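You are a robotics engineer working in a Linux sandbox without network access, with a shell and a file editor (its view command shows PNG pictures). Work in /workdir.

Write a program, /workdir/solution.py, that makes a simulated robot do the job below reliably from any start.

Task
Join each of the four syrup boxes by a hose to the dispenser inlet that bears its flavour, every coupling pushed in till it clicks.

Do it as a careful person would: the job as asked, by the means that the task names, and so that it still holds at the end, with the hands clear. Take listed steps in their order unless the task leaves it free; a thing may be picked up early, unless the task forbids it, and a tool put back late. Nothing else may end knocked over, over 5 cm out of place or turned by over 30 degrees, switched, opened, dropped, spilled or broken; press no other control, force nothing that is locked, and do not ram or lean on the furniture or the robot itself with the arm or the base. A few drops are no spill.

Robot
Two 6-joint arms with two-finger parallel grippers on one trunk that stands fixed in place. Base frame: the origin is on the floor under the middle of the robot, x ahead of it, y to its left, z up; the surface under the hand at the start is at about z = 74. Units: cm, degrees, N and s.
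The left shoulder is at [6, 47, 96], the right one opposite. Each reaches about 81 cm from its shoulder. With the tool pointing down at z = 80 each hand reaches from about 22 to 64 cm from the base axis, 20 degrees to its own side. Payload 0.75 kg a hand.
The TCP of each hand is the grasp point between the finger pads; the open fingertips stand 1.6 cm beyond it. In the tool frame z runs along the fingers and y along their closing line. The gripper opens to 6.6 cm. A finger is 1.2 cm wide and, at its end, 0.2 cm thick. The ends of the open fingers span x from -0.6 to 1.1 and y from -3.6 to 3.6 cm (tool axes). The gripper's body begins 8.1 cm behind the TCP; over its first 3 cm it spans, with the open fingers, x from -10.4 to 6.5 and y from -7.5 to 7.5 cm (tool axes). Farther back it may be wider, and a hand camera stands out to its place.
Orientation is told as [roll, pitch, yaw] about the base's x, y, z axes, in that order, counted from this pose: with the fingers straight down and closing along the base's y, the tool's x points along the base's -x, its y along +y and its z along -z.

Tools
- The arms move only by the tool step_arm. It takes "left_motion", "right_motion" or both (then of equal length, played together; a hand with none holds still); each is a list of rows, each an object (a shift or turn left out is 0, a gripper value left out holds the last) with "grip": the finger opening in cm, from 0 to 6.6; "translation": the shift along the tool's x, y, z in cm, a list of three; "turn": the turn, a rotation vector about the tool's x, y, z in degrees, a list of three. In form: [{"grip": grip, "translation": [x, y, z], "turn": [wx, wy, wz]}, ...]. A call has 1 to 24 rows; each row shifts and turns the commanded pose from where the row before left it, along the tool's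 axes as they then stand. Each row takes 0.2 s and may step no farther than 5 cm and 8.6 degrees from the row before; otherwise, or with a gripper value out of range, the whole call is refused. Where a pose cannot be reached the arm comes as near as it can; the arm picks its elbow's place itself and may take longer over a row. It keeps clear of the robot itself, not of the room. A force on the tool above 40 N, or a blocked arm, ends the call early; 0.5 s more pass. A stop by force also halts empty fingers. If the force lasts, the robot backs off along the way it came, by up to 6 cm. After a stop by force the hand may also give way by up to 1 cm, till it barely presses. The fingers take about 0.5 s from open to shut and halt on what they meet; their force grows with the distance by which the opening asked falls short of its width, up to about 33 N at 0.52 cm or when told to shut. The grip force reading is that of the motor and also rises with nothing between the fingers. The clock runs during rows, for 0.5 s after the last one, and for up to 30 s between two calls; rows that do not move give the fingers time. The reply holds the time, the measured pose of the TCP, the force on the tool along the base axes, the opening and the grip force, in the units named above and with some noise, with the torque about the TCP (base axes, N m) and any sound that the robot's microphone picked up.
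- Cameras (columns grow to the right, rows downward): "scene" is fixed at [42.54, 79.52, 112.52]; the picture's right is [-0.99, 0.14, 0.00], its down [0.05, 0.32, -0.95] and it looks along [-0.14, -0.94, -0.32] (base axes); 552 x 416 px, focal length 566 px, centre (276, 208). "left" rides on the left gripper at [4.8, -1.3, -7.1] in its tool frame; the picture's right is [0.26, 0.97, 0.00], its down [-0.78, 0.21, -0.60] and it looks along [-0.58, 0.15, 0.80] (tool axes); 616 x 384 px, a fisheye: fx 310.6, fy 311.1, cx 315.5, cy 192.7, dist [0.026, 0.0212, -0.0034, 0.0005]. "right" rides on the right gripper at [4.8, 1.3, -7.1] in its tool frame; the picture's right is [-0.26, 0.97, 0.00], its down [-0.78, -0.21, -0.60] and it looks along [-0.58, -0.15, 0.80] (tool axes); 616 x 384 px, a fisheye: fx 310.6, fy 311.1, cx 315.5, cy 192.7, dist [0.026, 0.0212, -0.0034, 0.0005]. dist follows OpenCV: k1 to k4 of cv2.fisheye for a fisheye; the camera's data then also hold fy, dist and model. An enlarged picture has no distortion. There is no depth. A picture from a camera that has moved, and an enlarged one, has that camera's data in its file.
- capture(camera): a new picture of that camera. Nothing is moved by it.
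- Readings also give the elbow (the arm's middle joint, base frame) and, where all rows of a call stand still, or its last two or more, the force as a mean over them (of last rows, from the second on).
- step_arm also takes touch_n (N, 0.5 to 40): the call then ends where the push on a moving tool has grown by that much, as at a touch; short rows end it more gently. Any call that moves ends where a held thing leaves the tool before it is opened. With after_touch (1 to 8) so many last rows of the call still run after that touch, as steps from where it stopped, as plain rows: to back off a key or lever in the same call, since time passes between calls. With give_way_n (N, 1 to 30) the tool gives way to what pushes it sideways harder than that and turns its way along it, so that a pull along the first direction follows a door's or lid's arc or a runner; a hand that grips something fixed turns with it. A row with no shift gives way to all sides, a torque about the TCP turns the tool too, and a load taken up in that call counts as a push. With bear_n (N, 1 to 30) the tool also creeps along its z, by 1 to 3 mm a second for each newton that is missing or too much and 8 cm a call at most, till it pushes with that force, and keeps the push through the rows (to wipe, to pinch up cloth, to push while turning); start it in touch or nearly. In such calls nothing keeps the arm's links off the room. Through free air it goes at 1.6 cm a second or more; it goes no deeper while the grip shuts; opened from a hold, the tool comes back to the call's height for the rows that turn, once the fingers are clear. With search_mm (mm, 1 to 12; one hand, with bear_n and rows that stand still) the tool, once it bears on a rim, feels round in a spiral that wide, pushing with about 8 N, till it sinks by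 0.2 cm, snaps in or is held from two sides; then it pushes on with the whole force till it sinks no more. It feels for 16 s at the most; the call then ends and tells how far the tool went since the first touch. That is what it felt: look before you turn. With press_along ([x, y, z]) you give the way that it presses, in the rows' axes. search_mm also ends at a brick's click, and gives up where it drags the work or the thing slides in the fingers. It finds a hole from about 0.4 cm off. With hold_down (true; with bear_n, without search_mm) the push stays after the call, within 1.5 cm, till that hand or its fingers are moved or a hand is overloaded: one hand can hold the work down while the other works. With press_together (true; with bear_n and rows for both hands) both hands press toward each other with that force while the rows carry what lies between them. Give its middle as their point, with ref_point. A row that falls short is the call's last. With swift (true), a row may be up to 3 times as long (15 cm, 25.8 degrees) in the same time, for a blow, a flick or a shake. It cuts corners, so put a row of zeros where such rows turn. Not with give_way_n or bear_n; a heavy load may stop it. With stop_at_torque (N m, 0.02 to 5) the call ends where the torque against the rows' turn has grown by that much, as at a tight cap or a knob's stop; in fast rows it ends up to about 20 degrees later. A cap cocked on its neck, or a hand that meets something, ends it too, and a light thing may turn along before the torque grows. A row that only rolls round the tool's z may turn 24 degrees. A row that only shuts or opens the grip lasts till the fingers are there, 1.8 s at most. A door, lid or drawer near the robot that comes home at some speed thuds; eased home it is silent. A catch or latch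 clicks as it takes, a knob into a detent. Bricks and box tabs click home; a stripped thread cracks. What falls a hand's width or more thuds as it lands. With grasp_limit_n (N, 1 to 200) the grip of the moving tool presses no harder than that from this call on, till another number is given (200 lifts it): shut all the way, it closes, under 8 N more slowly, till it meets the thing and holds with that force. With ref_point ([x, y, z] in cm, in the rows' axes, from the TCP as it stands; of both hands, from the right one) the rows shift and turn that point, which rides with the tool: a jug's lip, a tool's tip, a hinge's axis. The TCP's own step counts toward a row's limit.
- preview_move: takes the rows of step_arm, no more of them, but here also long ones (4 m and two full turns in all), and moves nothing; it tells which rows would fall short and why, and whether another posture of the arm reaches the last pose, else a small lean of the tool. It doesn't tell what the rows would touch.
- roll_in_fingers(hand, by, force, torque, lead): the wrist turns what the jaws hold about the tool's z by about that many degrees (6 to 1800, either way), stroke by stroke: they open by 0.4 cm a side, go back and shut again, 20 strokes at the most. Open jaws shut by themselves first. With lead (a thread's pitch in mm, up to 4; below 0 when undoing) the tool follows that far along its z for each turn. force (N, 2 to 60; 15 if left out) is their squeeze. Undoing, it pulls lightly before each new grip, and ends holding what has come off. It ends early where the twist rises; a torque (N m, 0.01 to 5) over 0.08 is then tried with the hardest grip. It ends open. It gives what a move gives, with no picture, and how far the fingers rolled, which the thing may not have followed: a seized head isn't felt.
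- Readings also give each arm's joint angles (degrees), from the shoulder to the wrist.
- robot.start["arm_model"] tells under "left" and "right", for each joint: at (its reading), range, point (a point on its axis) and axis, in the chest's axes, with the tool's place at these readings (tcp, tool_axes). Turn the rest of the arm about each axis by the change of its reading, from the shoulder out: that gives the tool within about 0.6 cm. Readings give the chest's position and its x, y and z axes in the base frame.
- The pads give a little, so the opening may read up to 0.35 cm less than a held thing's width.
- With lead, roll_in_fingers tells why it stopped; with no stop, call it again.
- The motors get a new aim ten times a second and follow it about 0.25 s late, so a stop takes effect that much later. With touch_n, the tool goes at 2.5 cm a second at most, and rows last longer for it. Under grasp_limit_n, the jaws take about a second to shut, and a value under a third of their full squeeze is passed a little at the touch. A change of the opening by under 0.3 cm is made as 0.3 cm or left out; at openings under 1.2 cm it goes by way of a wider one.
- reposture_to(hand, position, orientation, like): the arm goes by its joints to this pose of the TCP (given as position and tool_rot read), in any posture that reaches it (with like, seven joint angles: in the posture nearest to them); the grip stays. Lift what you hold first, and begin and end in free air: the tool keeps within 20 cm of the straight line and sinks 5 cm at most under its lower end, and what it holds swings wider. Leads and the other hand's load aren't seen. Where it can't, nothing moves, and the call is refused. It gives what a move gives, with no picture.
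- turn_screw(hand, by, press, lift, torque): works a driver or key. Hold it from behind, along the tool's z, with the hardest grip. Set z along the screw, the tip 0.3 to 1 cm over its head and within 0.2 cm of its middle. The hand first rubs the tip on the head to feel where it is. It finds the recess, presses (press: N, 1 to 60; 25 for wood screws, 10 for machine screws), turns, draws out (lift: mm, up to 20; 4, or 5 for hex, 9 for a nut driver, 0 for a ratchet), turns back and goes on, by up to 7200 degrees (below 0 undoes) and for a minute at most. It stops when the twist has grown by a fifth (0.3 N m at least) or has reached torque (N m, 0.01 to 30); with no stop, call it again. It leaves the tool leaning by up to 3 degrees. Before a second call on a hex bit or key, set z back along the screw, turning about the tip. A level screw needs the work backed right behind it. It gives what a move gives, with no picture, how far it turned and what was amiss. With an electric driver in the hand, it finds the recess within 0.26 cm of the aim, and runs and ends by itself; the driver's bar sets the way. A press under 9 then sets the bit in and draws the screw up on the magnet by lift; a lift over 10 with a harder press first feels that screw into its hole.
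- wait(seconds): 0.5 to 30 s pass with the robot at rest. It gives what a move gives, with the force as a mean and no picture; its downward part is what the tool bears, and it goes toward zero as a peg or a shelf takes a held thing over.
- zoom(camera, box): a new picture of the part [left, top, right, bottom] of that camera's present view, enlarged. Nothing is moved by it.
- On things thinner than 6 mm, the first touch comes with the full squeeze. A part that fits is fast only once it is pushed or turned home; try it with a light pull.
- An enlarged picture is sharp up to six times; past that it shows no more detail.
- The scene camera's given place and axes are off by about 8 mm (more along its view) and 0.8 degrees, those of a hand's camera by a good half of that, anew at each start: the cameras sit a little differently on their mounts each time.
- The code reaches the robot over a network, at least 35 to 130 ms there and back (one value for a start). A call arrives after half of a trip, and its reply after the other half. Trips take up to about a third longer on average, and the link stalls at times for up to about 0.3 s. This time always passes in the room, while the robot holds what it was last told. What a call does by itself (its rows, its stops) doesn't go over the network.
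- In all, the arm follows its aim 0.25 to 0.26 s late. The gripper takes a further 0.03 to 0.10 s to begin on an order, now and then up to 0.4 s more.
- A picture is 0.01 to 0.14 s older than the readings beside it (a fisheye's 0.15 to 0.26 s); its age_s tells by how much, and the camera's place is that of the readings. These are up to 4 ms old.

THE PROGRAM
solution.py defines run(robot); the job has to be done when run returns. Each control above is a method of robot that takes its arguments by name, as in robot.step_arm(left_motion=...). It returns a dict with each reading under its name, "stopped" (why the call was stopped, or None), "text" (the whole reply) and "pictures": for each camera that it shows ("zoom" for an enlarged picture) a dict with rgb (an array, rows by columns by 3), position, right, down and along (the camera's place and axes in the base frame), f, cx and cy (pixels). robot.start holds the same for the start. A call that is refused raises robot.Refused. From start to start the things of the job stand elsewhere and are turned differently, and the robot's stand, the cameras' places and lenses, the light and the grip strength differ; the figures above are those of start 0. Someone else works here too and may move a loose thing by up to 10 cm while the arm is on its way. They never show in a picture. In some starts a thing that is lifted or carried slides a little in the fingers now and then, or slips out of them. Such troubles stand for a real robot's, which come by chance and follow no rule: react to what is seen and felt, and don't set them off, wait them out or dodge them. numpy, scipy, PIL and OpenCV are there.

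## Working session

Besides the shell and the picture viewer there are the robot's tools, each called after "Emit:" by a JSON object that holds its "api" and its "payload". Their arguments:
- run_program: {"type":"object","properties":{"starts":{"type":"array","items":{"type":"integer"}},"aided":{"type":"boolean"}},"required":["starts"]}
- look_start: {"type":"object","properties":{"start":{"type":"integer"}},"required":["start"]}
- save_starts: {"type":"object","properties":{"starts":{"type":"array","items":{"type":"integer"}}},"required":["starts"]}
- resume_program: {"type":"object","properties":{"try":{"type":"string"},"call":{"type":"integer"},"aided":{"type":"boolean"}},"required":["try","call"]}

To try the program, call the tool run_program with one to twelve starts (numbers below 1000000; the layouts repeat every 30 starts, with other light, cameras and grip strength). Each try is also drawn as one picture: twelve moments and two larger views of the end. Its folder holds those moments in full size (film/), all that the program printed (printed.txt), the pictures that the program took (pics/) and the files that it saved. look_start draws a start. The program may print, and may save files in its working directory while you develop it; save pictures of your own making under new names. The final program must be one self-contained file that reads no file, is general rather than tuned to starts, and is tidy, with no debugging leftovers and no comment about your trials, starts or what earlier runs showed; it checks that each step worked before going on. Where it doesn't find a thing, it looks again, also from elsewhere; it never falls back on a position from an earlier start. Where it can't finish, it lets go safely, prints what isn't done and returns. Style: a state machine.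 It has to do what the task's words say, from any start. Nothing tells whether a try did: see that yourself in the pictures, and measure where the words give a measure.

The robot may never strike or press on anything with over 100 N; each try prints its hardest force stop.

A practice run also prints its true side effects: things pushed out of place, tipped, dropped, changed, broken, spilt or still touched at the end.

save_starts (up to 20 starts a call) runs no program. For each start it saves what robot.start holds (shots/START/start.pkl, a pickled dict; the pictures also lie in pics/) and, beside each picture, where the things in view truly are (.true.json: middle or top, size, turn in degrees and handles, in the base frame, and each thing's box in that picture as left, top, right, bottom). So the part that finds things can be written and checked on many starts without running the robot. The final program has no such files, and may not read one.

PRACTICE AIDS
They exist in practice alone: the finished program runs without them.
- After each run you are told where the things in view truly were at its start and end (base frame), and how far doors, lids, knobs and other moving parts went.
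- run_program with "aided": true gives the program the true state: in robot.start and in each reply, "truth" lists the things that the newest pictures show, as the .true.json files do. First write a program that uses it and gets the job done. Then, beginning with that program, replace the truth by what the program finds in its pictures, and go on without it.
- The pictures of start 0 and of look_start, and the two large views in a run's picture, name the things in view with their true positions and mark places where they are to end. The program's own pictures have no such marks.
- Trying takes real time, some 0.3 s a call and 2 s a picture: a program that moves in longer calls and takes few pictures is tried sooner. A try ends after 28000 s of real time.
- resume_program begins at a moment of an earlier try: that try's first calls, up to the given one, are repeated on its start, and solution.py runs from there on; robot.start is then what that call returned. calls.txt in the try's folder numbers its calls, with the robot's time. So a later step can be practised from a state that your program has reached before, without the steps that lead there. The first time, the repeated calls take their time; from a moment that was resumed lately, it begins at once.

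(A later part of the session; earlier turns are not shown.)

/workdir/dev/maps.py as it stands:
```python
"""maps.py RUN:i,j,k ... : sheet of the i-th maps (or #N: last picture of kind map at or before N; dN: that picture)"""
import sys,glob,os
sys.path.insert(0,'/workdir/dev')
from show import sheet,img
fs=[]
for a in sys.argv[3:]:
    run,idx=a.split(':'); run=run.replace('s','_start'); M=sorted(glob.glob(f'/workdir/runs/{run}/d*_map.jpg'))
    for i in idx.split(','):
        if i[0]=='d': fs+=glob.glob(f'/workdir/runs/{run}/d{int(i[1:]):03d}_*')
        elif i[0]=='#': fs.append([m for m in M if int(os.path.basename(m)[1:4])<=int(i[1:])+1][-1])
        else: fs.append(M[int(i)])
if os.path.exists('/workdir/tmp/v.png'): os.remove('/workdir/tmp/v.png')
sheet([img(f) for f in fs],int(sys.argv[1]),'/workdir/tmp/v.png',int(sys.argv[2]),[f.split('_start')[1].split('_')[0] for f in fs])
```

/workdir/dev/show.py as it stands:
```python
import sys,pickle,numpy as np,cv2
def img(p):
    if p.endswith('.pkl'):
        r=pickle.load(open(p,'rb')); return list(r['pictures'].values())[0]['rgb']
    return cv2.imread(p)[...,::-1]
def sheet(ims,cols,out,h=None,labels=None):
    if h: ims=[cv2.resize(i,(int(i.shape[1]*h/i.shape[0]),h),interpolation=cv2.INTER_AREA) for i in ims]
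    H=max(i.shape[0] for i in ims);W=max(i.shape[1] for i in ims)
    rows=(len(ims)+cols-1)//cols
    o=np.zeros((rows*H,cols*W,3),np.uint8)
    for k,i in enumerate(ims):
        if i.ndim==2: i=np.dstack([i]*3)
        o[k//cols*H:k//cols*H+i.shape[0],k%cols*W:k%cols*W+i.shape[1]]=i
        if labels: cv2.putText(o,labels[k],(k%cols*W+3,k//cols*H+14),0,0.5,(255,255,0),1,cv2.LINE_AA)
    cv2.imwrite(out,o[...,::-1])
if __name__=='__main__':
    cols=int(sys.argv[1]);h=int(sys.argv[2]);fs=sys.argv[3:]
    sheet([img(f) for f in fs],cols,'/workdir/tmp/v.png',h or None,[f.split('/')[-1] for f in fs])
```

Emit:
{"api": "run_program", "payload": {"starts": [0,4,10,12,16,21], "aided": true}}

```text
start 0: the program ran to its end; ended at 431 s after 352 calls; force stops 0; side effects: sl hose2 a on the floor; sl hose2 b on the floor; sl mat was pushed out of place; picture: runs/039_start0/film.png
truly, at the start (base frame, cm): syrup hose middle [36.1, 21.2, 74.5]; hose coupling middle [31.9, 5.6, 74.9], turned 175.0 degrees; hose coupling middle [38.3, 5.2, 74.9], turned 173.0 degrees; syrup hose middle [46.3, 24.6, 74.5]; hose coupling middle [43.7, 8.7, 74.9], turned -179.0 degrees; hose coupling middle [50.1, 8.9, 74.9], turned 179.0 degrees; syrup hose middle [41.1, -32.2, 74.5]; hose coupling middle [33.7, -17.9, 74.9], turned -165.0 degrees; hose coupling middle [39.8, -16.1, 74.9], turned -166.0 degrees; syrup hose middle [50.7, -34.6, 74.5]; hose coupling middle [45.0, -19.5, 74.9], turned -171.0 degrees; hose coupling middle [51.3, -18.4, 74.9], turned -173.0 degrees; drip mat middle [45.8, -4.6, 74.2], turned -91.0 degrees; mint syrup box middle [66.0, -24.5, 79.7], turned -89.0 degrees; grape syrup box middle [67.9, 15.0, 79.7], turned -90.0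 degrees; peach syrup box middle [67.0, -40.4, 79.7], turned -98.0 degrees
truly, at the end (base frame, cm): syrup hose middle [41.3, 39.7, 75.2]; hose coupling middle [45.0, 23.3, 74.9], turned -153.0 degrees; hose coupling middle [51.9, 28.7, 78.2], turned -125.0 degrees; syrup hose middle [25.1, 50.9, 0.5]; hose coupling middle [30.5, 65.9, 0.9], turned 170.0 degrees; hose coupling middle [27.4, 66.4, 0.9], turned -20.0 degrees; syrup hose middle [41.1, -32.2, 74.5]; hose coupling middle [33.7, -17.9, 74.9], turned -165.0 degrees; hose coupling middle [39.8, -16.1, 74.9], turned -166.0 degrees; syrup hose middle [50.5, -34.5, 74.5]; hose coupling middle [45.0, -19.5, 74.9], turned -171.0 degrees; peach syrup box middle [67.0, -40.4, 79.7], turned -98.0 degrees
rounds 100 setbacks 8 plugged 2
Not done: no coupling has clicked into the lemon box.
Not done: no coupling has clicked into the lemon inlet.
Not done: no coupling has clicked into the mint box.
Not done: no coupling has clicked into the mint inlet.
Not done: no coupling has clicked into the peach box.
Not done: no coupling has clicked into the peach inlet.

start 4: the program ran to its end; ended at 1118 s after 806 calls; force stops 0; side effects: none; picture: runs/039_start4/film.png
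truly, at the start (base frame, cm): syrup hose middle [37.0, 37.4, 74.7]; hose coupling middle [27.8, 24.1, 74.9], turned 156.0 degrees; hose coupling middle [33.7, 21.6, 74.9], turned 159.0 degrees; syrup hose middle [42.8, 32.5, 74.7]; hose coupling middle [42.3, 16.0, 74.9], turned 7.0 degrees; hose coupling middle [49.8, 18.0, 74.9], turned 13.0 degrees; syrup hose middle [27.2, -15.2, 74.5]; hose coupling middle [26.3, 0.9, 74.9], turned 171.0 degrees; hose coupling middle [32.7, 0.0, 74.9], turned 170.0 degrees; syrup hose middle [38.0, -20.6, 74.5]; hose coupling middle [38.0, -4.4, 74.9], turned 168.0 degrees; hose coupling middle [44.2, -5.7, 74.9], turned 167.0 degrees; grape syrup box middle [60.7, 29.6, 79.7], turned -91.0 degrees; lemon syrup box middle [62.9, 43.5, 79.7], turned -90.0 degrees; drip mat middle [39.5, 9.8, 74.2], turned -91.0 degrees; syrup dispenser middle [62.9, 10.0, 89.0], turned -90.0 degrees
truly, at the end (base frame, cm): syrup hose middle [34.7, 20.4, 76.5]; hose coupling middle [49.8, 7.5, 78.2], turned 91.0 degrees; hose coupling middle [47.6, 29.8, 78.2], turned -93.0 degrees; syrup hose middle [36.0, 26.9, 76.7]; hose coupling middle [49.8, 43.4, 78.2], turned 81.0 degrees; hose coupling middle [49.8, 12.5, 78.2], turned -92.0 degrees; syrup hose middle [37.5, 3.8, 76.7]; hose coupling middle [49.9, -10.0, 78.2], turned 80.0 degrees; hose coupling middle [49.9, 17.5, 78.2], turned 89.0 degrees; syrup hose middle [36.3, -10.3, 77.5]; hose coupling middle [49.5, -24.1, 78.2], turned 82.0 degrees; hose coupling middle [49.8, 2.4, 78.2], turned 90.0 degrees; lemon syrup box middle [62.9, 43.5, 79.7], turned -90.0 degrees; grape syrup box middle [60.7, 29.6, 79.7], turned -91.0 degrees; peach syrup box middle [62.4, -25.6, 79.7],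 turned -97.0 degrees; drip mat middle [39.6, 10.1, 74.2], turned -93.0 degrees
rounds 20 setbacks 5 plugged 8

start 10: the program ran to its end; ended at 1154 s after 825 calls; force stops 0; side effects: none; picture: runs/039_start10/film.png
truly, at the start (base frame, cm): syrup hose middle [23.5, 16.7, 74.5]; hose coupling middle [21.3, 0.8, 74.9], turned -178.0 degrees; hose coupling middle [27.6, 1.1, 74.9], turned -180.0 degrees; syrup hose middle [37.2, 19.4, 74.5]; hose coupling middle [34.0, 3.6, 74.9], turned 179.0 degrees; hose coupling middle [40.4, 3.6, 74.9], turned 177.0 degrees; syrup hose middle [25.1, -42.8, 74.7]; hose coupling middle [22.8, -26.5, 74.9], turned -2.0 degrees; hose coupling middle [29.4, -27.7, 74.9], turned -1.0 degrees; syrup hose middle [32.8, -36.8, 74.7]; hose coupling middle [33.5, -21.0, 74.9], turned -18.0 degrees; hose coupling middle [39.9, -21.9, 74.9], turned 164.0 degrees; drip mat middle [35.6, -10.0, 74.2], turned -91.0 degrees; mint syrup box middle [57.9, -30.0, 79.7], turned -90.0 degrees; grape syrup box middle [56.7, 10.2, 79.7], turned -91.0 degrees; syrup dispenser middle [57.9, -10.0, 89.0], turned -90.0 degrees
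truly, at the end (base frame, cm): syrup hose middle [30.2, 7.6, 76.2]; hose coupling middle [44.8, -7.5, 78.2], turned -94.0 degrees; hose coupling middle [42.5, 23.6, 78.2], turned 96.0 degrees; syrup hose middle [30.7, -0.9, 77.4]; hose coupling middle [43.7, 10.5, 78.2], turned 93.0 degrees; hose coupling middle [44.9, -12.5, 78.2], turned -94.0 degrees; syrup hose middle [30.4, -30.6, 76.2]; hose coupling middle [45.0, -17.5, 78.2], turned -103.0 degrees; hose coupling middle [44.9, -43.5, 78.2], turned -84.0 degrees; syrup hose middle [30.7, -15.9, 76.2]; hose coupling middle [44.9, -2.5, 78.2], turned -88.0 degrees; hose coupling middle [44.9, -30.0, 78.2], turned 94.0 degrees; peach syrup box middle [57.9, -43.5, 79.7], turned -90.0 degrees; mint syrup box middle [57.9, -30.0, 79.7], turned -90.0 degrees; lemon syrup box middle [55.6, 23.7, 79.7], turned -90.0 degrees; drip mat middle [36.0, -9.6, 74.2], turned -91.0 degrees
rounds 20 setbacks 5 plugged 8

start 12: the program ran to its end; ended at 1456 s after 974 calls; force stops 0; side effects: none; picture: runs/039_start12/film.png
truly, at the start (base frame, cm): syrup hose middle [33.2, 24.8, 74.5]; hose coupling middle [32.4, 8.7, 74.9], turned -173.0 degrees; hose coupling middle [38.7, 9.7, 74.9], turned -175.0 degrees; syrup hose middle [48.1, 27.7, 74.5]; hose coupling middle [46.3, 11.7, 74.9], turned -176.0 degrees; hose coupling middle [52.7, 12.2, 74.9], turned -178.0 degrees; syrup hose middle [37.1, -29.6, 74.5]; hose coupling middle [31.8, -14.3, 74.9], turned -174.0 degrees; hose coupling middle [38.0, -13.5, 74.9], turned 160.0 degrees; syrup hose middle [43.9, -32.4, 74.8]; hose coupling middle [45.4, -16.5, 74.9], turned 167.0 degrees; hose coupling middle [48.7, -17.3, 74.9],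 turned 173.0 degrees; drip mat middle [44.4, -0.5, 74.2], turned -85.0 degrees; grape syrup box middle [67.5, 19.4, 79.7], turned -94.0 degrees; mint syrup box middle [66.6, -19.5, 79.7], turned -92.0 degrees; lemon syrup box middle [63.9, 33.4, 79.7], turned -89.0 degrees
truly, at the end (base frame, cm): syrup hose middle [33.8, 16.8, 68.0]; hose coupling middle [54.5, 20.3, 78.2], turned -110.0 degrees; hose coupling middle [29.9, 16.5, 44.4], turned 90.0 degrees; syrup hose middle [48.1, 27.7, 74.5]; hose coupling middle [46.1, 11.6, 74.9], turned -177.0 degrees; hose coupling middle [52.7, 12.2, 74.9], turned -175.0 degrees; syrup hose middle [40.0, -20.2, 76.2]; hose coupling middle [54.9, -7.5, 78.2], turned -88.0 degrees; hose coupling middle [54.1, -33.8, 78.2], turned 83.0 degrees; syrup hose middle [39.9, -5.0, 75.9]; hose coupling middle [54.9, 7.5, 78.2], turned -90.0 degrees; hose coupling middle [53.6, -19.0, 78.2], turned 85.0 degrees; lemon syrup box middle [63.9, 33.4, 79.7], turned -89.0 degrees
rounds 29 setbacks 7 plugged 5
Not done: no coupling has clicked into the lemon box.
Not done: no coupling has clicked into the lemon inlet.
Not done: no coupling has clicked into the grape inlet.

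start 16: the program ran to its end; ended at 1355 s after 887 calls; force stops 0; side effects: sl hose4 a on the floor; sl hose4 b on the floor; picture: runs/039_start16/film.png
truly, at the start (base frame, cm): syrup hose middle [40.8, 33.4, 74.7]; hose coupling middle [34.3, 18.5, 74.9], turned 167.0 degrees; hose coupling middle [40.0, 17.4, 74.9], turned 167.0 degrees; syrup hose middle [47.1, 34.1, 74.6]; hose coupling middle [47.0, 17.9, 74.9], turned 8.0 degrees; hose coupling middle [53.1, 19.3, 74.9], turned 12.0 degrees; syrup hose middle [39.4, -25.8, 74.6]; hose coupling middle [33.2, -10.8, 74.9], turned 11.0 degrees; hose coupling middle [39.5, -9.8, 74.9], turned 13.0 degrees; syrup hose middle [46.1, -23.8, 74.7]; hose coupling middle [45.4, -8.1, 74.9], turned 171.0 degrees; hose coupling middle [50.8, -8.2, 74.9], turned 172.0 degrees; drip mat middle [42.8, 4.1, 74.2], turned -97.0 degrees; mint syrup box middle [65.4, -15.2, 79.7], turned -88.0 degrees; syrup dispenser middle [67.9, 5.0, 89.0], turned -90.0 degrees
truly, at the end (base frame, cm): syrup hose middle [40.8, 33.4, 74.7]; hose coupling middle [34.3, 18.5, 74.9], turned 167.0 degrees; hose coupling middle [40.0, 17.4, 74.9], turned 167.0 degrees; syrup hose middle [47.1, 34.1, 74.6]; hose coupling middle [47.0, 17.9, 74.9], turned 8.0 degrees; hose coupling middle [53.1, 19.3, 74.9], turned 12.0 degrees; syrup hose middle [33.8, -11.8, 67.9]; hose coupling middle [52.4, -15.5, 78.2], turned -86.0 degrees; syrup hose middle [23.8, -23.1, 2.6]; hose coupling middle [24.8, -38.7, 0.9], turned -1.0 degrees; lemon syrup box middle [65.9, 42.6, 79.7], turned -63.0 degrees
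rounds 29 setbacks 2 plugged 1
Not done: no coupling has clicked into the lemon box.
Not done: no coupling has clicked into the lemon inlet.
Not done: no coupling has clicked into the grape box.
Not done: no coupling has clicked into the grape inlet.
Not done: no coupling has clicked into the mint inlet.
Not done: no coupling has clicked into the peach box.
Not done: no coupling has clicked into the peach inlet.

start 21: the program ran to its end; ended at 578 s after 437 calls; force stops 9, the hardest at 40 N; side effects: sl hose1 is still touched; picture: runs/039_start21/film.png
truly, at the start (base frame, cm): syrup hose middle [33.4, 19.6, 74.5]; hose coupling middle [27.0, 4.8, 74.9], turned 167.0 degrees; hose coupling middle [33.3, 3.5, 74.9], turned 165.0 degrees; syrup hose middle [44.0, 20.4, 74.5]; hose coupling middle [39.3, 4.9, 74.9], turned 173.0 degrees; hose coupling middle [45.6, 4.3, 74.9], turned 171.0 degrees; syrup hose middle [35.7, -39.9, 74.7]; hose coupling middle [28.5, -26.2, 74.9], turned 16.0 degrees; hose coupling middle [30.4, -24.7, 74.9], turned -24.0 degrees; syrup hose middle [41.6, -36.4, 74.7]; hose coupling middle [38.5, -20.6, 74.9], turned 0.0 degrees; hose coupling middle [44.8, -20.7, 74.9], turned -1.0 degrees; drip mat middle [40.8, -6.8, 74.2], turned -91.0 degrees; mint syrup box middle [61.6, -23.8, 79.7], turned -90.0 degrees; grape syrup box middle [62.8, 14.2, 79.7], turned -92.0 degrees; peach syrup box middle [60.3, -41.3, 79.7], turned -106.0 degrees
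truly, at the end (base frame, cm): syrup hose middle [41.4, -10.7, 87.1]; hose coupling middle [47.5, 5.2, 78.3], turned 94.0 degrees; hose coupling middle [48.4, -12.1, 78.3], turned 88.0 degrees; syrup hose middle [26.7, 18.7, 75.0]; hose coupling middle [42.6, 23.8, 78.1], turned 108.0 degrees; hose coupling middle [33.8, 33.7, 74.9], turned 142.0 degrees; syrup hose middle [35.7, -39.9, 74.7]; hose coupling middle [28.5, -26.2, 74.9], turned 16.0 degrees; hose coupling middle [30.4, -24.7, 74.9], turned -24.0 degrees; syrup hose middle [41.6, -36.4, 74.7]; hose coupling middle [38.5, -20.6, 74.9], turned 0.0 degrees; hose coupling middle [44.8, -20.7, 74.9], turned -1.0 degrees; drip mat middle [41.0, -6.4, 74.2], turned -93.0 degrees; syrup dispenser middle [60.9, -7.6, 89.0], turned -81.0 degrees; mint syrup box middle [61.9, -25.1, 79.7], turned -84.0 degrees; grape syrup box middle [58.1, 12.8, 79.7], turned -55.0 degrees
```

```bash
cd /workdir; python3 dev/sum.py 039 | cut -c1-1200; python3 dev/maps.py 4 300 039s0:0,1,2,3,4 039s12:0,1,2,3,4,5,6,7,8,9,10
```

```text
== 039_start0
 | gb m0 L OK | gi m7 L shift | gi m28 R OK | lb m4 L TUG#47 !!lb m- choose no coupling seen #52 | lb m3 L TUG#53 !!look sockets are not in sight #58 !!look sockets are not in sight #59 !!look sockets are not in sight #60 !!look sockets are not in sight #61 !!look sockets are not in sight #62 !!look sockets are not in sight #63 !!look sockets are not in sight #64 || PAIRS ['leb lo', 'lo lo'] #67
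== 039_start10
 | gb m6 L OK | gi m17 R OK | lb m0 R shift !!go_to_coupling coupling does not lie open wh #48 | lb m5 L TUG#49 | lb m16 L TUG#54 | lb m5 L !!pick stopped in row 6 (left hand): held thin #63 | lb m5 L p3.9 OK | li m4 L TUG#83 !!pick pose out of reach #87 | li m0 L TUG#88 | li m23 R p3.9 !!go_to_coupling coupling does not lie open wh #97 | li m26 R TUG#98 | li m25 R OK | mb m4 R OK | mi m15 R OK | pb m1 R TUG#160 !!pick fingers do not hold what they should #164 | pb m10 R TUG#165 | pb m4 R OK | pi m5 R p2.9 OK || PAIRS ['grb gri', 'leb lei', 'mib mii', 'peb pei'] #215
== 039_start12
 | mb m2 R OK | mi m20 R TUG#22 | mi m16 R shift | mi m29 L !!go_to_coupling coupling does not lie open wh #36 | mi m29 R TUG#37 | mi m24 R shift | mi m32 L OK | pb m3 R TUG#67 | pb m4 R OK | pi m20 R !!go_to_coupling coupling does not lie open wh #96 | pi m21 R TUG#97 | pi m32 R OK(15,14) | gb m2 L OK | gi m9 L shift | gi m25 L shift | gi m24 L shift | gi m21 L shift !!m1 choose it not clear which coupling ends hose #173 | gi m2 R shift ? WRONG#174 !!go_to_coupling coupling does not lie open wh #178 | gi m2 L TUG#179 ? | gi m12 L shift | gi m3 R p3.9 WRONG#189 !!go_to_coupling coupling does not lie open wh #193 | gi m7 R TUG#194 | gi m8 L TUG#199 !!go_to_coupling hose does not lie where it wa #202 | gi m9 L TUG#203 | gi m11 L TUG#208 | gi m10 L TUG#213 !!pick fingers do not hold what they should #217 || PAIRS ['grb lo', 'lo lo', 'mib mii', 'peb pei'] #221
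== 039_start16
 | mb m2 R OK | mi m11 R TUG#22 | mi m17 R TUG#27 !!go_to_coupling hoses no longer lie as they d #29 | mi m15 R TUG#30 | mi m16 R TUG#35 | mi m16 R TUG#40 | mi m17 R TUG#45 | mi m16 R TUG#50 | mi m16 R TUG#55 | mi m16 R TUG#60 | mi m14 L TUG#65 | mi m16 R TUG#70 | mi m12 R TUG#75 | mi m14 R TUG#80 | mi m14 L TUG#85 | mi m13 R TUG#90 | mi m14 R TUG#95 | mi m15 R TUG#100 | mi m15 R TUG#105 | mi m13 R TUG#110 | mi m13 R TUG#115 | mi m15 R TUG#120 | mi m13 R TUG#125 | mi m14 R TUG#130 | mi m13 R TUG#135 | mi m13 R TUG#140 | mi m14 R TUG#145 !!release pose out of reach #149 || PAIRS ['lo lo', 'lo mib'] #153
== 039_start21
 | gb m1 L OK | gi m11 L shift | gi m32 L shift | gi m44 R OK(13,12) | lb m5 L TUG#71 | lb m4 L OK | li m18 L TUG#95 | li m1 L TUG#100 | li m19 R TUG#105 !!look stopped in row 4 (right hand): force on #109 !!look stopped in row 2 (right hand): force on #109 !!release stopped in row 5 (right hand): force #109 !!look stopped in row 3 (right hand): force on #109 !!look stopped in row 2 (right hand): force on #109 !!look stopped in row 2 (right hand): force on #109 !!look stopped in row 2 (right hand): force on #109 !!look stopped in row 2 (right hand): force on #109 !!finish stopped in row 3 (right hand): force  #109
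== 039_start4
 | mb m2 R OK | mi m9 L OK | pb m3 R TUG#43 | pb m5 R OK | pi m19 R OK | gb m2 L OK !!m2 choose it not clear which coupling ends hose #117 | gi m1 L shift ? | gi m0 L TUG#123 ? | gi m2 L TUG#128 | gi m9 L WRONG#133 !!go_to_coupling coupling does not lie open wh #137 | gi m3 L TUG#138 | gi m2 L OK | lb m4 L TUG#165 !!pick fingers do not hold what they should #169 | lb m4 L TUG#170 !!pick fingers do not hold what they should #174 | lb m4 L TUG#175 !!pick fingers do not hold what they should #179 | lb m3 L OK | li m14 L OK || PAIRS ['grb gri', 'leb lei', 'mib mii', 'peb pei'] #225
```

View /workdir/tmp/v.png

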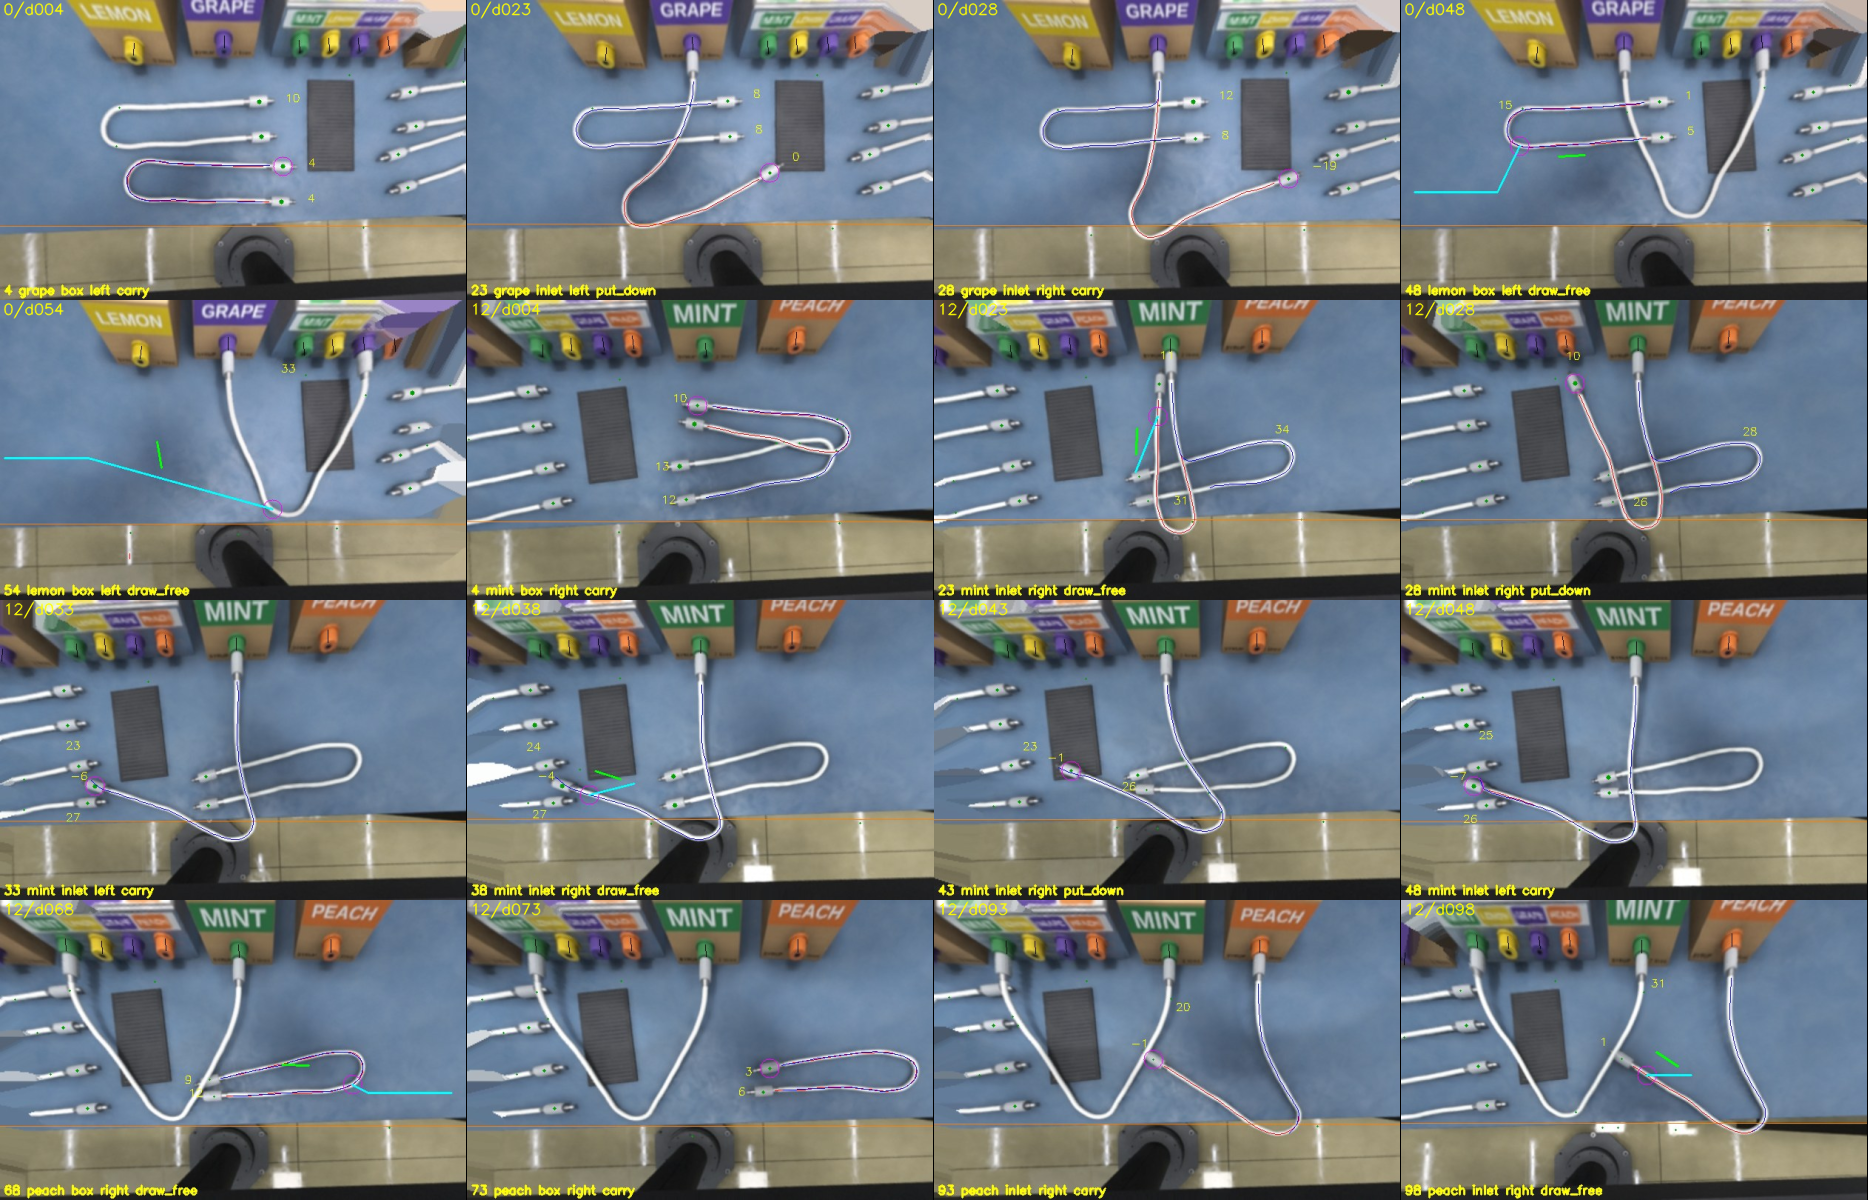

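```bash
cd /workdir; ls; ls dev dev/parts runs | head -150; wc -l dev/parts/*
```

```text
dev
pics
runs
shots
solution.py
start0
tmp
dev:
__pycache__
at.py
build.sh
cal0.py
dbg.py
ed.py
errs.py
ev.py
exp1.py
fit0.py
geo1.py
geo2.py
geo3.py
hs.py
kin.py
lg.sh
lib.py
maps.py
mkres.py
models0.py
off.py
parts
parts_027
parts_029
parts_030
parts_037
parts_038
res.py
seq.py
show.py
stiff.py
stiff2.py
stiff3.py
stiff4.py
sum.py
truecam.py
x1.py

dev/parts:
a_head.py
b_vision.py
c_arm.py
d_map.py
e_plan.py
f_hand.py
g_job.py

runs:
002_start1
004_start0
005_start0
006_start11
006_start15
006_start3
007_start0
008_start0
009_start0
010_start0
011_start19
012_start0
013_start19
014_start0
015_start0
016_start3
017_start0
018_start36
018_start5
019_start0
027_start0
027_start14
027_start22
027_start27
027_start3
027_start8
028_start0
029_start0
029_start1
029_start10
029_start11
029_start2
029_start3
029_start4
029_start5
029_start6
029_start7
029_start8
029_start9
030_start1
030_start10
030_start11
030_start13
030_start19
030_start2
031_start10
032_start1
033_start10
034_start1
035_start1
036_start4
037_start10
037_start12
037_start14
037_start16
037_start20
037_start21
037_start22
037_start23
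037_start27
037_start3
037_start4
037_start9
038_start12
038_start16
038_start20
038_start23
038_start3
038_start4
039_start0
039_start10
039_start12
039_start16
039_start21
039_start4
  108 dev/parts/a_head.py
  263 dev/parts/b_vision.py
  174 dev/parts/c_arm.py
  242 dev/parts/d_map.py
  425 dev/parts/e_plan.py
  284 dev/parts/f_hand.py
  265 dev/parts/g_job.py
 1761 total
```

```bash
cd /workdir; cat dev/parts/a_head.py dev/parts/g_job.py
```

```text
"""Joins each syrup box by a hose to the dispenser inlet of its flavour.

Units are cm, N and radians; places are in the base frame unless a name says otherwise.
"""
import itertools
from dataclasses import dataclass
from typing import NamedTuple

import cv2
import numpy as np
from scipy import ndimage
from scipy.spatial.distance import cdist
from scipy.spatial.transform import Rotation

TABLE = 74.0
SOCKET_HEIGHT = TABLE + 4.2
CARRY_HEIGHT = TABLE + 15
X, Y, UP = np.eye(3)
LEVEL = X + Y


class Setback(Exception):
    """A step did not work; the job goes on from a new look at the table."""


# ------------------------------------------------------------------ geometry

def unit(v):
    return v / np.linalg.norm(v, axis=-1, keepdims=True)


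def turn(rotation_vector):
    return Rotation.from_rotvec(rotation_vector).as_matrix()


def turn_vector(matrix):
    return Rotation.from_matrix(matrix).as_rotvec()


def turn_between(a, b):
    """The smallest rotation that takes the direction a to b."""
    normal = np.cross(a, b)
    sine = np.linalg.norm(normal) + 1e-12
    return turn(normal / sine * np.arctan2(sine, a @ b))


def heading(angle):
    return np.array([np.cos(angle), np.sin(angle), 0.0])


def axes_along(axis):
    """Rows: the axis, the level direction to its left, and the one above both."""
    left = unit(np.cross(UP, axis))
    return np.array([axis, left, np.cross(axis, left)])


def grid(*ranges):
    return np.stack(np.meshgrid(*ranges, indexing='ij'), -1).reshape(-1, len(ranges))


class Pose(NamedTuple):
    """A place of the TCP; the columns of `axes` are the tool's axes."""
    position: np.ndarray
    axes: np.ndarray

    def shifted(self, by):
        return Pose(self.position + by, self.axes)

    def raised_to(self, height):
        return self.shifted(max(0, height - self.position[2]) * UP)

    def turned(self, rotation, pivot):
        return Pose(pivot + rotation @ (self.position - pivot), rotation @ self.axes)

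    def to_base(self, points):
        return self.position + points @ self.axes.T

    def to_tool(self, points):
        return (points - self.position) @ self.axes


class Line(NamedTuple):
    """A round part: its front end, and the axis from there into the part."""
    origin: np.ndarray
    axis: np.ndarray

    def at(self, distance):
        return self.origin + distance * self.axis

    def shifted(self, by):
        return Line(self.origin + by, self.axis)

    def to_base(self, pose):
        return Line(pose.to_base(self.origin), pose.axes @ self.axis)

    def to_tool(self, pose):
        return Line(pose.to_tool(self.origin), self.axis @ pose.axes)


HAND_DOWN = np.diag([-1.0, 1.0, -1.0])


def hand_axes(forward, tilt, roll=0.0):
    """Tool axes for a hand that faces `forward`, leans back by `tilt` and to its right by `roll` degrees."""
    lean = turn(np.radians(roll) * X) @ turn(-np.radians(tilt) * Y)
    return axes_along(forward).T @ lean @ HAND_DOWN



# ------------------------------------------------------------------ the job

class Job:
    """A state machine: each state is a method that returns the next one.

    A hose goes to its box first and is then traced from there to its other end, which goes to the inlet.
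    A coupling that no one hand can both pick and plug is first laid down where one can.
    """
    MOST_ROUNDS = 45

    def __init__(self, robot):
        self.robot = robot
        self.arms = {arm.side: arm for arm in (Arm(robot, 'left'), Arm(robot, 'right'))}
        self.corrections = {side: np.eye(3) for side in self.arms}
        self.sockets, self.side_of, self.order, self.plugged = {}, {}, [], set()
        self.rounds = self.attempt = 0
        self.arm = self.taker = self.survey = self.target = self.hint = None
        self.coupling = self.grasp = self.held = self.socket = self.roll = self.after_pick = self.tug = None
        self.start_afresh()

    def start_afresh(self):
        """Forgets what went wrong with the last target."""
        self.failed_grasps, self.phantoms, self.covered, self.failed_ways = [], [], [], []
        self.shifts, self.drags, self.doubts, self.doubtful = 0, 0, 0, False

    def run(self):
        state = self.find_the_sockets
        while state is not None:
            note(f'[{max(a.reply["time"] for a in self.arms.values()):.0f}]', state.__name__)
            try:
                state = state()
            except (Setback, self.robot.Refused) as trouble:
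                note('SETBACK', state.__name__, trouble)
                self.attempt += 1
                state = self.recover(state, trouble)

    def recover(self, failed, trouble):
        """The state that follows on a setback."""
        if failed in (self.go_to_coupling, self.pick):
            self.failed_grasps.append((self.coupling, self.grasp))
        if isinstance(trouble, Covered):
            self.covered.append(self.coupling)
        if failed in (self.carry, self.insert):
            self.failed_ways.append((self.arm, self.grasp.tilt))
            if self.arm.opening > 0.3 and not isinstance(trouble, Stuck):
                return self.put_down
        if failed == self.release:
            return self.look if self.order else self.find_the_sockets
        return None if failed == self.finish else self.release

    def use(self, arm):
        """Makes this the working arm, with the other out of its way."""
        if arm is not self.arm:
            other = self.arms[-arm.side]
            other.travel(Pose(np.array([30, 42 * other.side, 104]), hand_axes(X, 0)))
            self.arm = arm

    def survey_side(self, side):
        self.use(self.arms[side])
        pictures = look_over(self.arm, middle_of_inlets(self.sockets)[1], self.attempt)
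        keep('survey', pictures, self, side)
        self.survey = Survey(side, pictures, self.corrections[side], self.sockets, self.plugged)
        self.sockets = self.survey.sockets

    def amend(self, surveyed, found):
        """Lets what the hand has found from nearby correct this survey and the later ones of its side."""
        self.survey.amend(surveyed, found)
        self.corrections[self.survey.side], self.sockets = self.survey.correction, self.survey.sockets

    @property
    def anchor(self):
        """The socket that holds the other end of the hose for the target, or None."""
        return next((key for key in self.plugged if key[0] == self.target[0]), None)

    @property
    def spare_hose(self):
        """Whether a loose hose lies on the target's side besides the one for the target."""
        begun = {flavour for flavour, _ in self.plugged} | {self.target[0]}
        return any(side == self.survey.side and flavour not in begun for flavour, side in self.side_of.items())

    def best_drag(self, hoses):
        """How to drag the last hose of a side out from under the plugged one; None if that is not needed or possible."""
        traced = [hose for hose in hoses if len(hose.path) > 0.7 * HOSE_LENGTH]
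        if self.anchor or self.spare_hose or self.drags >= 3 or not traced or self.survey.amid_the_plugged(traced[0].path).max() < -6:
            return None
        drags = drags_on(traced[0], self.arms[self.survey.side], self.survey, self.failed_grasps)
        return min(drags, key=lambda drag: drag.cost, default=None)

    def candidates(self):
        """The hoses whose ends may serve for the target, the best first."""
        survey, spare_hose = self.survey, self.spare_hose
        hoses = survey.far_ends(self.anchor, self.hint, spare_hose) if self.anchor else survey.first_ends(spare_hose)
        for i, (path, end, cost) in enumerate(hoses):
            misses = sum(distance(end, place) < 3 for place in self.phantoms)
            hoses[i] = Hose(path, end, cost + 8 * (1 - survey.certainty(end)) * misses)
        hoses.sort(key=lambda hose: hose.cost)
        note('  ends', *[f'{cost:.1f}@{end.at(3)[:2]}' for _, end, cost in hoses[:4]])
        keep('ends', self, hoses)
        self.doubtful = bool(self.anchor and spare_hose and self.doubts < 3 and len(hoses) > 1 and hoses[1].cost - hoses[0].cost < 4)
        return hoses

    # ---- states

    def find_the_sockets(self):
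        self.rounds += 1
        if self.rounds > 4:
            return self.finish
        found = {}
        for side, arm in self.arms.items():
            self.use(arm)
            found[side] = find_sockets(socket_map(look_over(arm, 0, self.attempt)))
        both = [key for key in found[1] if key in found[-1] and key[1] == 'inlet']
        offset = np.median([found[1][key].origin - found[-1][key].origin for key in both], 0)
        middle = middle_of_inlets({**found[1], **found[-1]})[1]
        for key in itertools.product(FLAVOURS, ('box', 'inlet')):
            lines = [(side, sockets[key].shifted(-side * offset / 2)) for side, sockets in found.items() if key in sockets]
            if not lines:
                raise Setback(f'the {key[0]} {key[1]} is not to be seen')
            side, self.sockets[key] = max(lines, key=lambda item: item[0] * (item[1].origin[1] - middle))
        return self.settle_the_order

    def settle_the_order(self):
        middle = middle_of_inlets(self.sockets)[1]
        aside = {flavour: self.sockets[flavour, 'box'].origin[1] - middle for flavour in FLAVOURS}
        self.side_of = {flavour: int(np.sign(aside[flavour])) for flavour in FLAVOURS}
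        # First the side whose hoses have to change hands, while there is room for that; on each side the inner box first.
        flavours = sorted(FLAVOURS, key=lambda flavour: (aside[flavour] * (middle + 2) > 0, abs(aside[flavour])))
        self.order = list(itertools.product(flavours, ('box', 'inlet')))
        return self.look

    def look(self):
        self.rounds += 1
        self.target = next((key for key in self.order if key not in self.plugged), None)
        if self.target is None or self.rounds > self.MOST_ROUNDS:
            return self.finish
        self.survey_side(self.side_of[self.target[0]])
        if self.survey.empty_sockets():
            note('EMPTY', self.survey.empty_sockets())
            self.plugged -= self.survey.empty_sockets()
            return self.look
        return self.choose

    def choose(self):
        """Settles which hand takes which coupling how, and whether that goes to the socket or to another place first."""
        survey, hoses = self.survey, self.candidates()
        self.doubts += self.doubtful
        if self.doubtful and self.doubts == 1:
            raise Setback('it is not clear which coupling ends the hose')
        plugging = {(arm, tilt): plugging_roll(arm, survey, self.target, self.sockets[self.target], nominal_hold(tilt), 1)
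                    for arm in self.arms.values() for tilt in (25, 35)}
        plugging = {way: found[0] + 2 * self.failed_ways.count(way) for way, found in plugging.items() if found is not None}
        note('  target', self.target, {(a.name, t): round(c, 1) for (a, t), c in plugging.items()})
        if not plugging or not hoses:
            raise Setback('no coupling is to be seen' if plugging else 'no hand reaches the socket')
        self.taker, least = min(plugging, key=plugging.get)[0], min(plugging.values())
        ways = [(cost - least, arm, [grasp for grasp in PLUGGING_GRASPS if grasp.tilt == tilt], self.carry)
                for (arm, tilt), cost in plugging.items() if not self.doubtful]
        ways += [(8, arm, SHIFTING_GRASPS, self.put_down) for arm in self.arms.values()]
        plans = []
        for hose, (cost, arm, grasps, then) in itertools.product(hoses[:1] if self.anchor else hoses, ways):
            found = best_grasp(arm, survey, hose.end, grasps, self.failed_grasps)
            if found is not None:
                cost += 20 * sum(distance(hose.end, place) < 3 or survey.certainty(hose.end) < 0.4 for place in self.covered)
                plans.append((hose.cost + cost + found[0], arm, hose.end, found[1], then))
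        best = min(plans, key=lambda plan: plan[0], default=None)
        self.tug = self.best_drag(hoses)
        if self.tug is not None:
            self.drags += 1
            best = self.tug.cost, self.tug.arm, self.tug.stretch, self.tug.grasp, self.draw_free
        elif best is None or best[0] > hoses[0].cost + 20:
            self.tug = best_tug(hoses[:3], self.arms.values(), survey, survey.plugged.get(self.anchor), self.failed_grasps)
            if self.tug is not None and (best is None or self.tug.cost + 14 < best[0]):
                best = self.tug.cost + 14, self.tug.arm, self.tug.stretch, self.tug.grasp, self.draw_free
        if best is None:
            raise Setback('no coupling can be grasped')
        cost, arm, self.coupling, self.grasp, self.after_pick = best
        note('  plan', cost, arm.name, self.coupling, self.grasp, self.after_pick.__name__, 'doubtful' * int(self.doubtful))
        keep('plan', self, arm)
        self.use(arm)
        return self.go_to_coupling

    def go_to_coupling(self):
        found = approach(self.arm, self.survey, self.coupling, self.grasp)
        if not self.grasp.on_hose:
            if not self.anchor:
                hoses = self.survey.hoses_from(self.coupling)
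                self.hint = Hint(hoses[0].end.shifted(found.origin - self.coupling.origin), 4) if hoses else None
            self.amend(self.coupling.at(COUPLING.middle), found.at(COUPLING.middle))
        self.coupling = found
        return self.pick

    def pick(self):
        self.held = take(self.arm, self.coupling, self.grasp)
        if not self.grasp.on_hose:
            lift(self.arm, self.held, self.grasp)
        return self.after_pick

    def draw_free(self):
        """Tugs at the hose. The next look tells what that has done; a further tug will take hold elsewhere."""
        self.failed_grasps.append((self.coupling, self.grasp))
        self.phantoms, self.covered, self.hint = self.phantoms + self.covered, [], Hint(self.tug.outcome, 3)
        pull(self.arm, self.tug)
        return self.release

    def carry(self):
        """Brings the coupling to above the socket, and finds the socket and the roll of the hand for it."""
        arm, (flavour, kind), guess = self.arm, self.target, self.sockets[self.target]
        way = plugging_roll(arm, self.survey, self.target, guess, nominal_hold(self.grasp.tilt), 0)
        if way is None:
            raise Setback('the socket is out of reach')
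        arm.renew_aim()
        self.held, self.socket = find_socket(arm, self.held, flavour, guess, way[1])
        check_grip(arm, self.grasp)
        note('  guess', self.socket.origin - guess.origin)
        if kind == 'inlet':
            self.amend(guess.origin, self.socket.origin)
        else:
            self.sockets[self.target] = Line(np.r_[self.socket.origin[:2], SOCKET_HEIGHT], unit(self.socket.axis * LEVEL))
        way = plugging_roll(arm, self.survey, self.target, self.socket, self.held, 0)
        note('  roll', way, 'place', -self.held.origin @ self.held.axis, 'tilt', tilt_of(self.held))
        if way is None or -self.held.origin @ self.held.axis < 2.45 or tilt_of(self.held) > 45:
            raise Setback('the coupling cannot be plugged in as it lies in the fingers')
        self.roll = way[1]
        return self.insert

    def insert(self):
        plugging = Plugging(self.arm, self.held, self.socket, self.target[0], self.roll)
        plugging.rehearse()
        for _ in range(3):
            plugging.line_up()
            if plugging.press_home():
                self.plugged.add(self.target)
                self.start_afresh()
                note('PLUGGED', self.target)
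                return self.release
        raise Setback('the coupling does not click')

    def put_down(self):
        arm, survey = self.arm, self.survey
        if arm.pose.position[2] < CARRY_HEIGHT - 3:
            back = arm.aim.shifted(3 * self.held.to_base(arm.aim).axis)
            arm.follow([back, back.raised_to(CARRY_HEIGHT)], step=2)
        self.shifts += 1
        place, laying = resting_place(survey, arm, self.grasp, self.taker, min(2 * self.shifts + 1, 8),
                                      self.coupling, survey.plugged.get(self.anchor))
        self.hint = Hint(place, 0 if self.doubtful else 20)
        lay_down(arm, place, laying)
        return self.release

    def release(self):
        let_go(self.arm)
        return self.look if self.order else self.find_the_sockets

    def finish(self):
        for side in self.arms:
            self.use(self.arms[side])
        keep('final', self)
        for flavour, kind in itertools.product(FLAVOURS, ('box', 'inlet')):
            if (flavour, kind) not in self.plugged:
                print(f'Not done: no coupling has clicked into the {flavour} {kind}.')


def run(robot):
    Job(robot).run()
```

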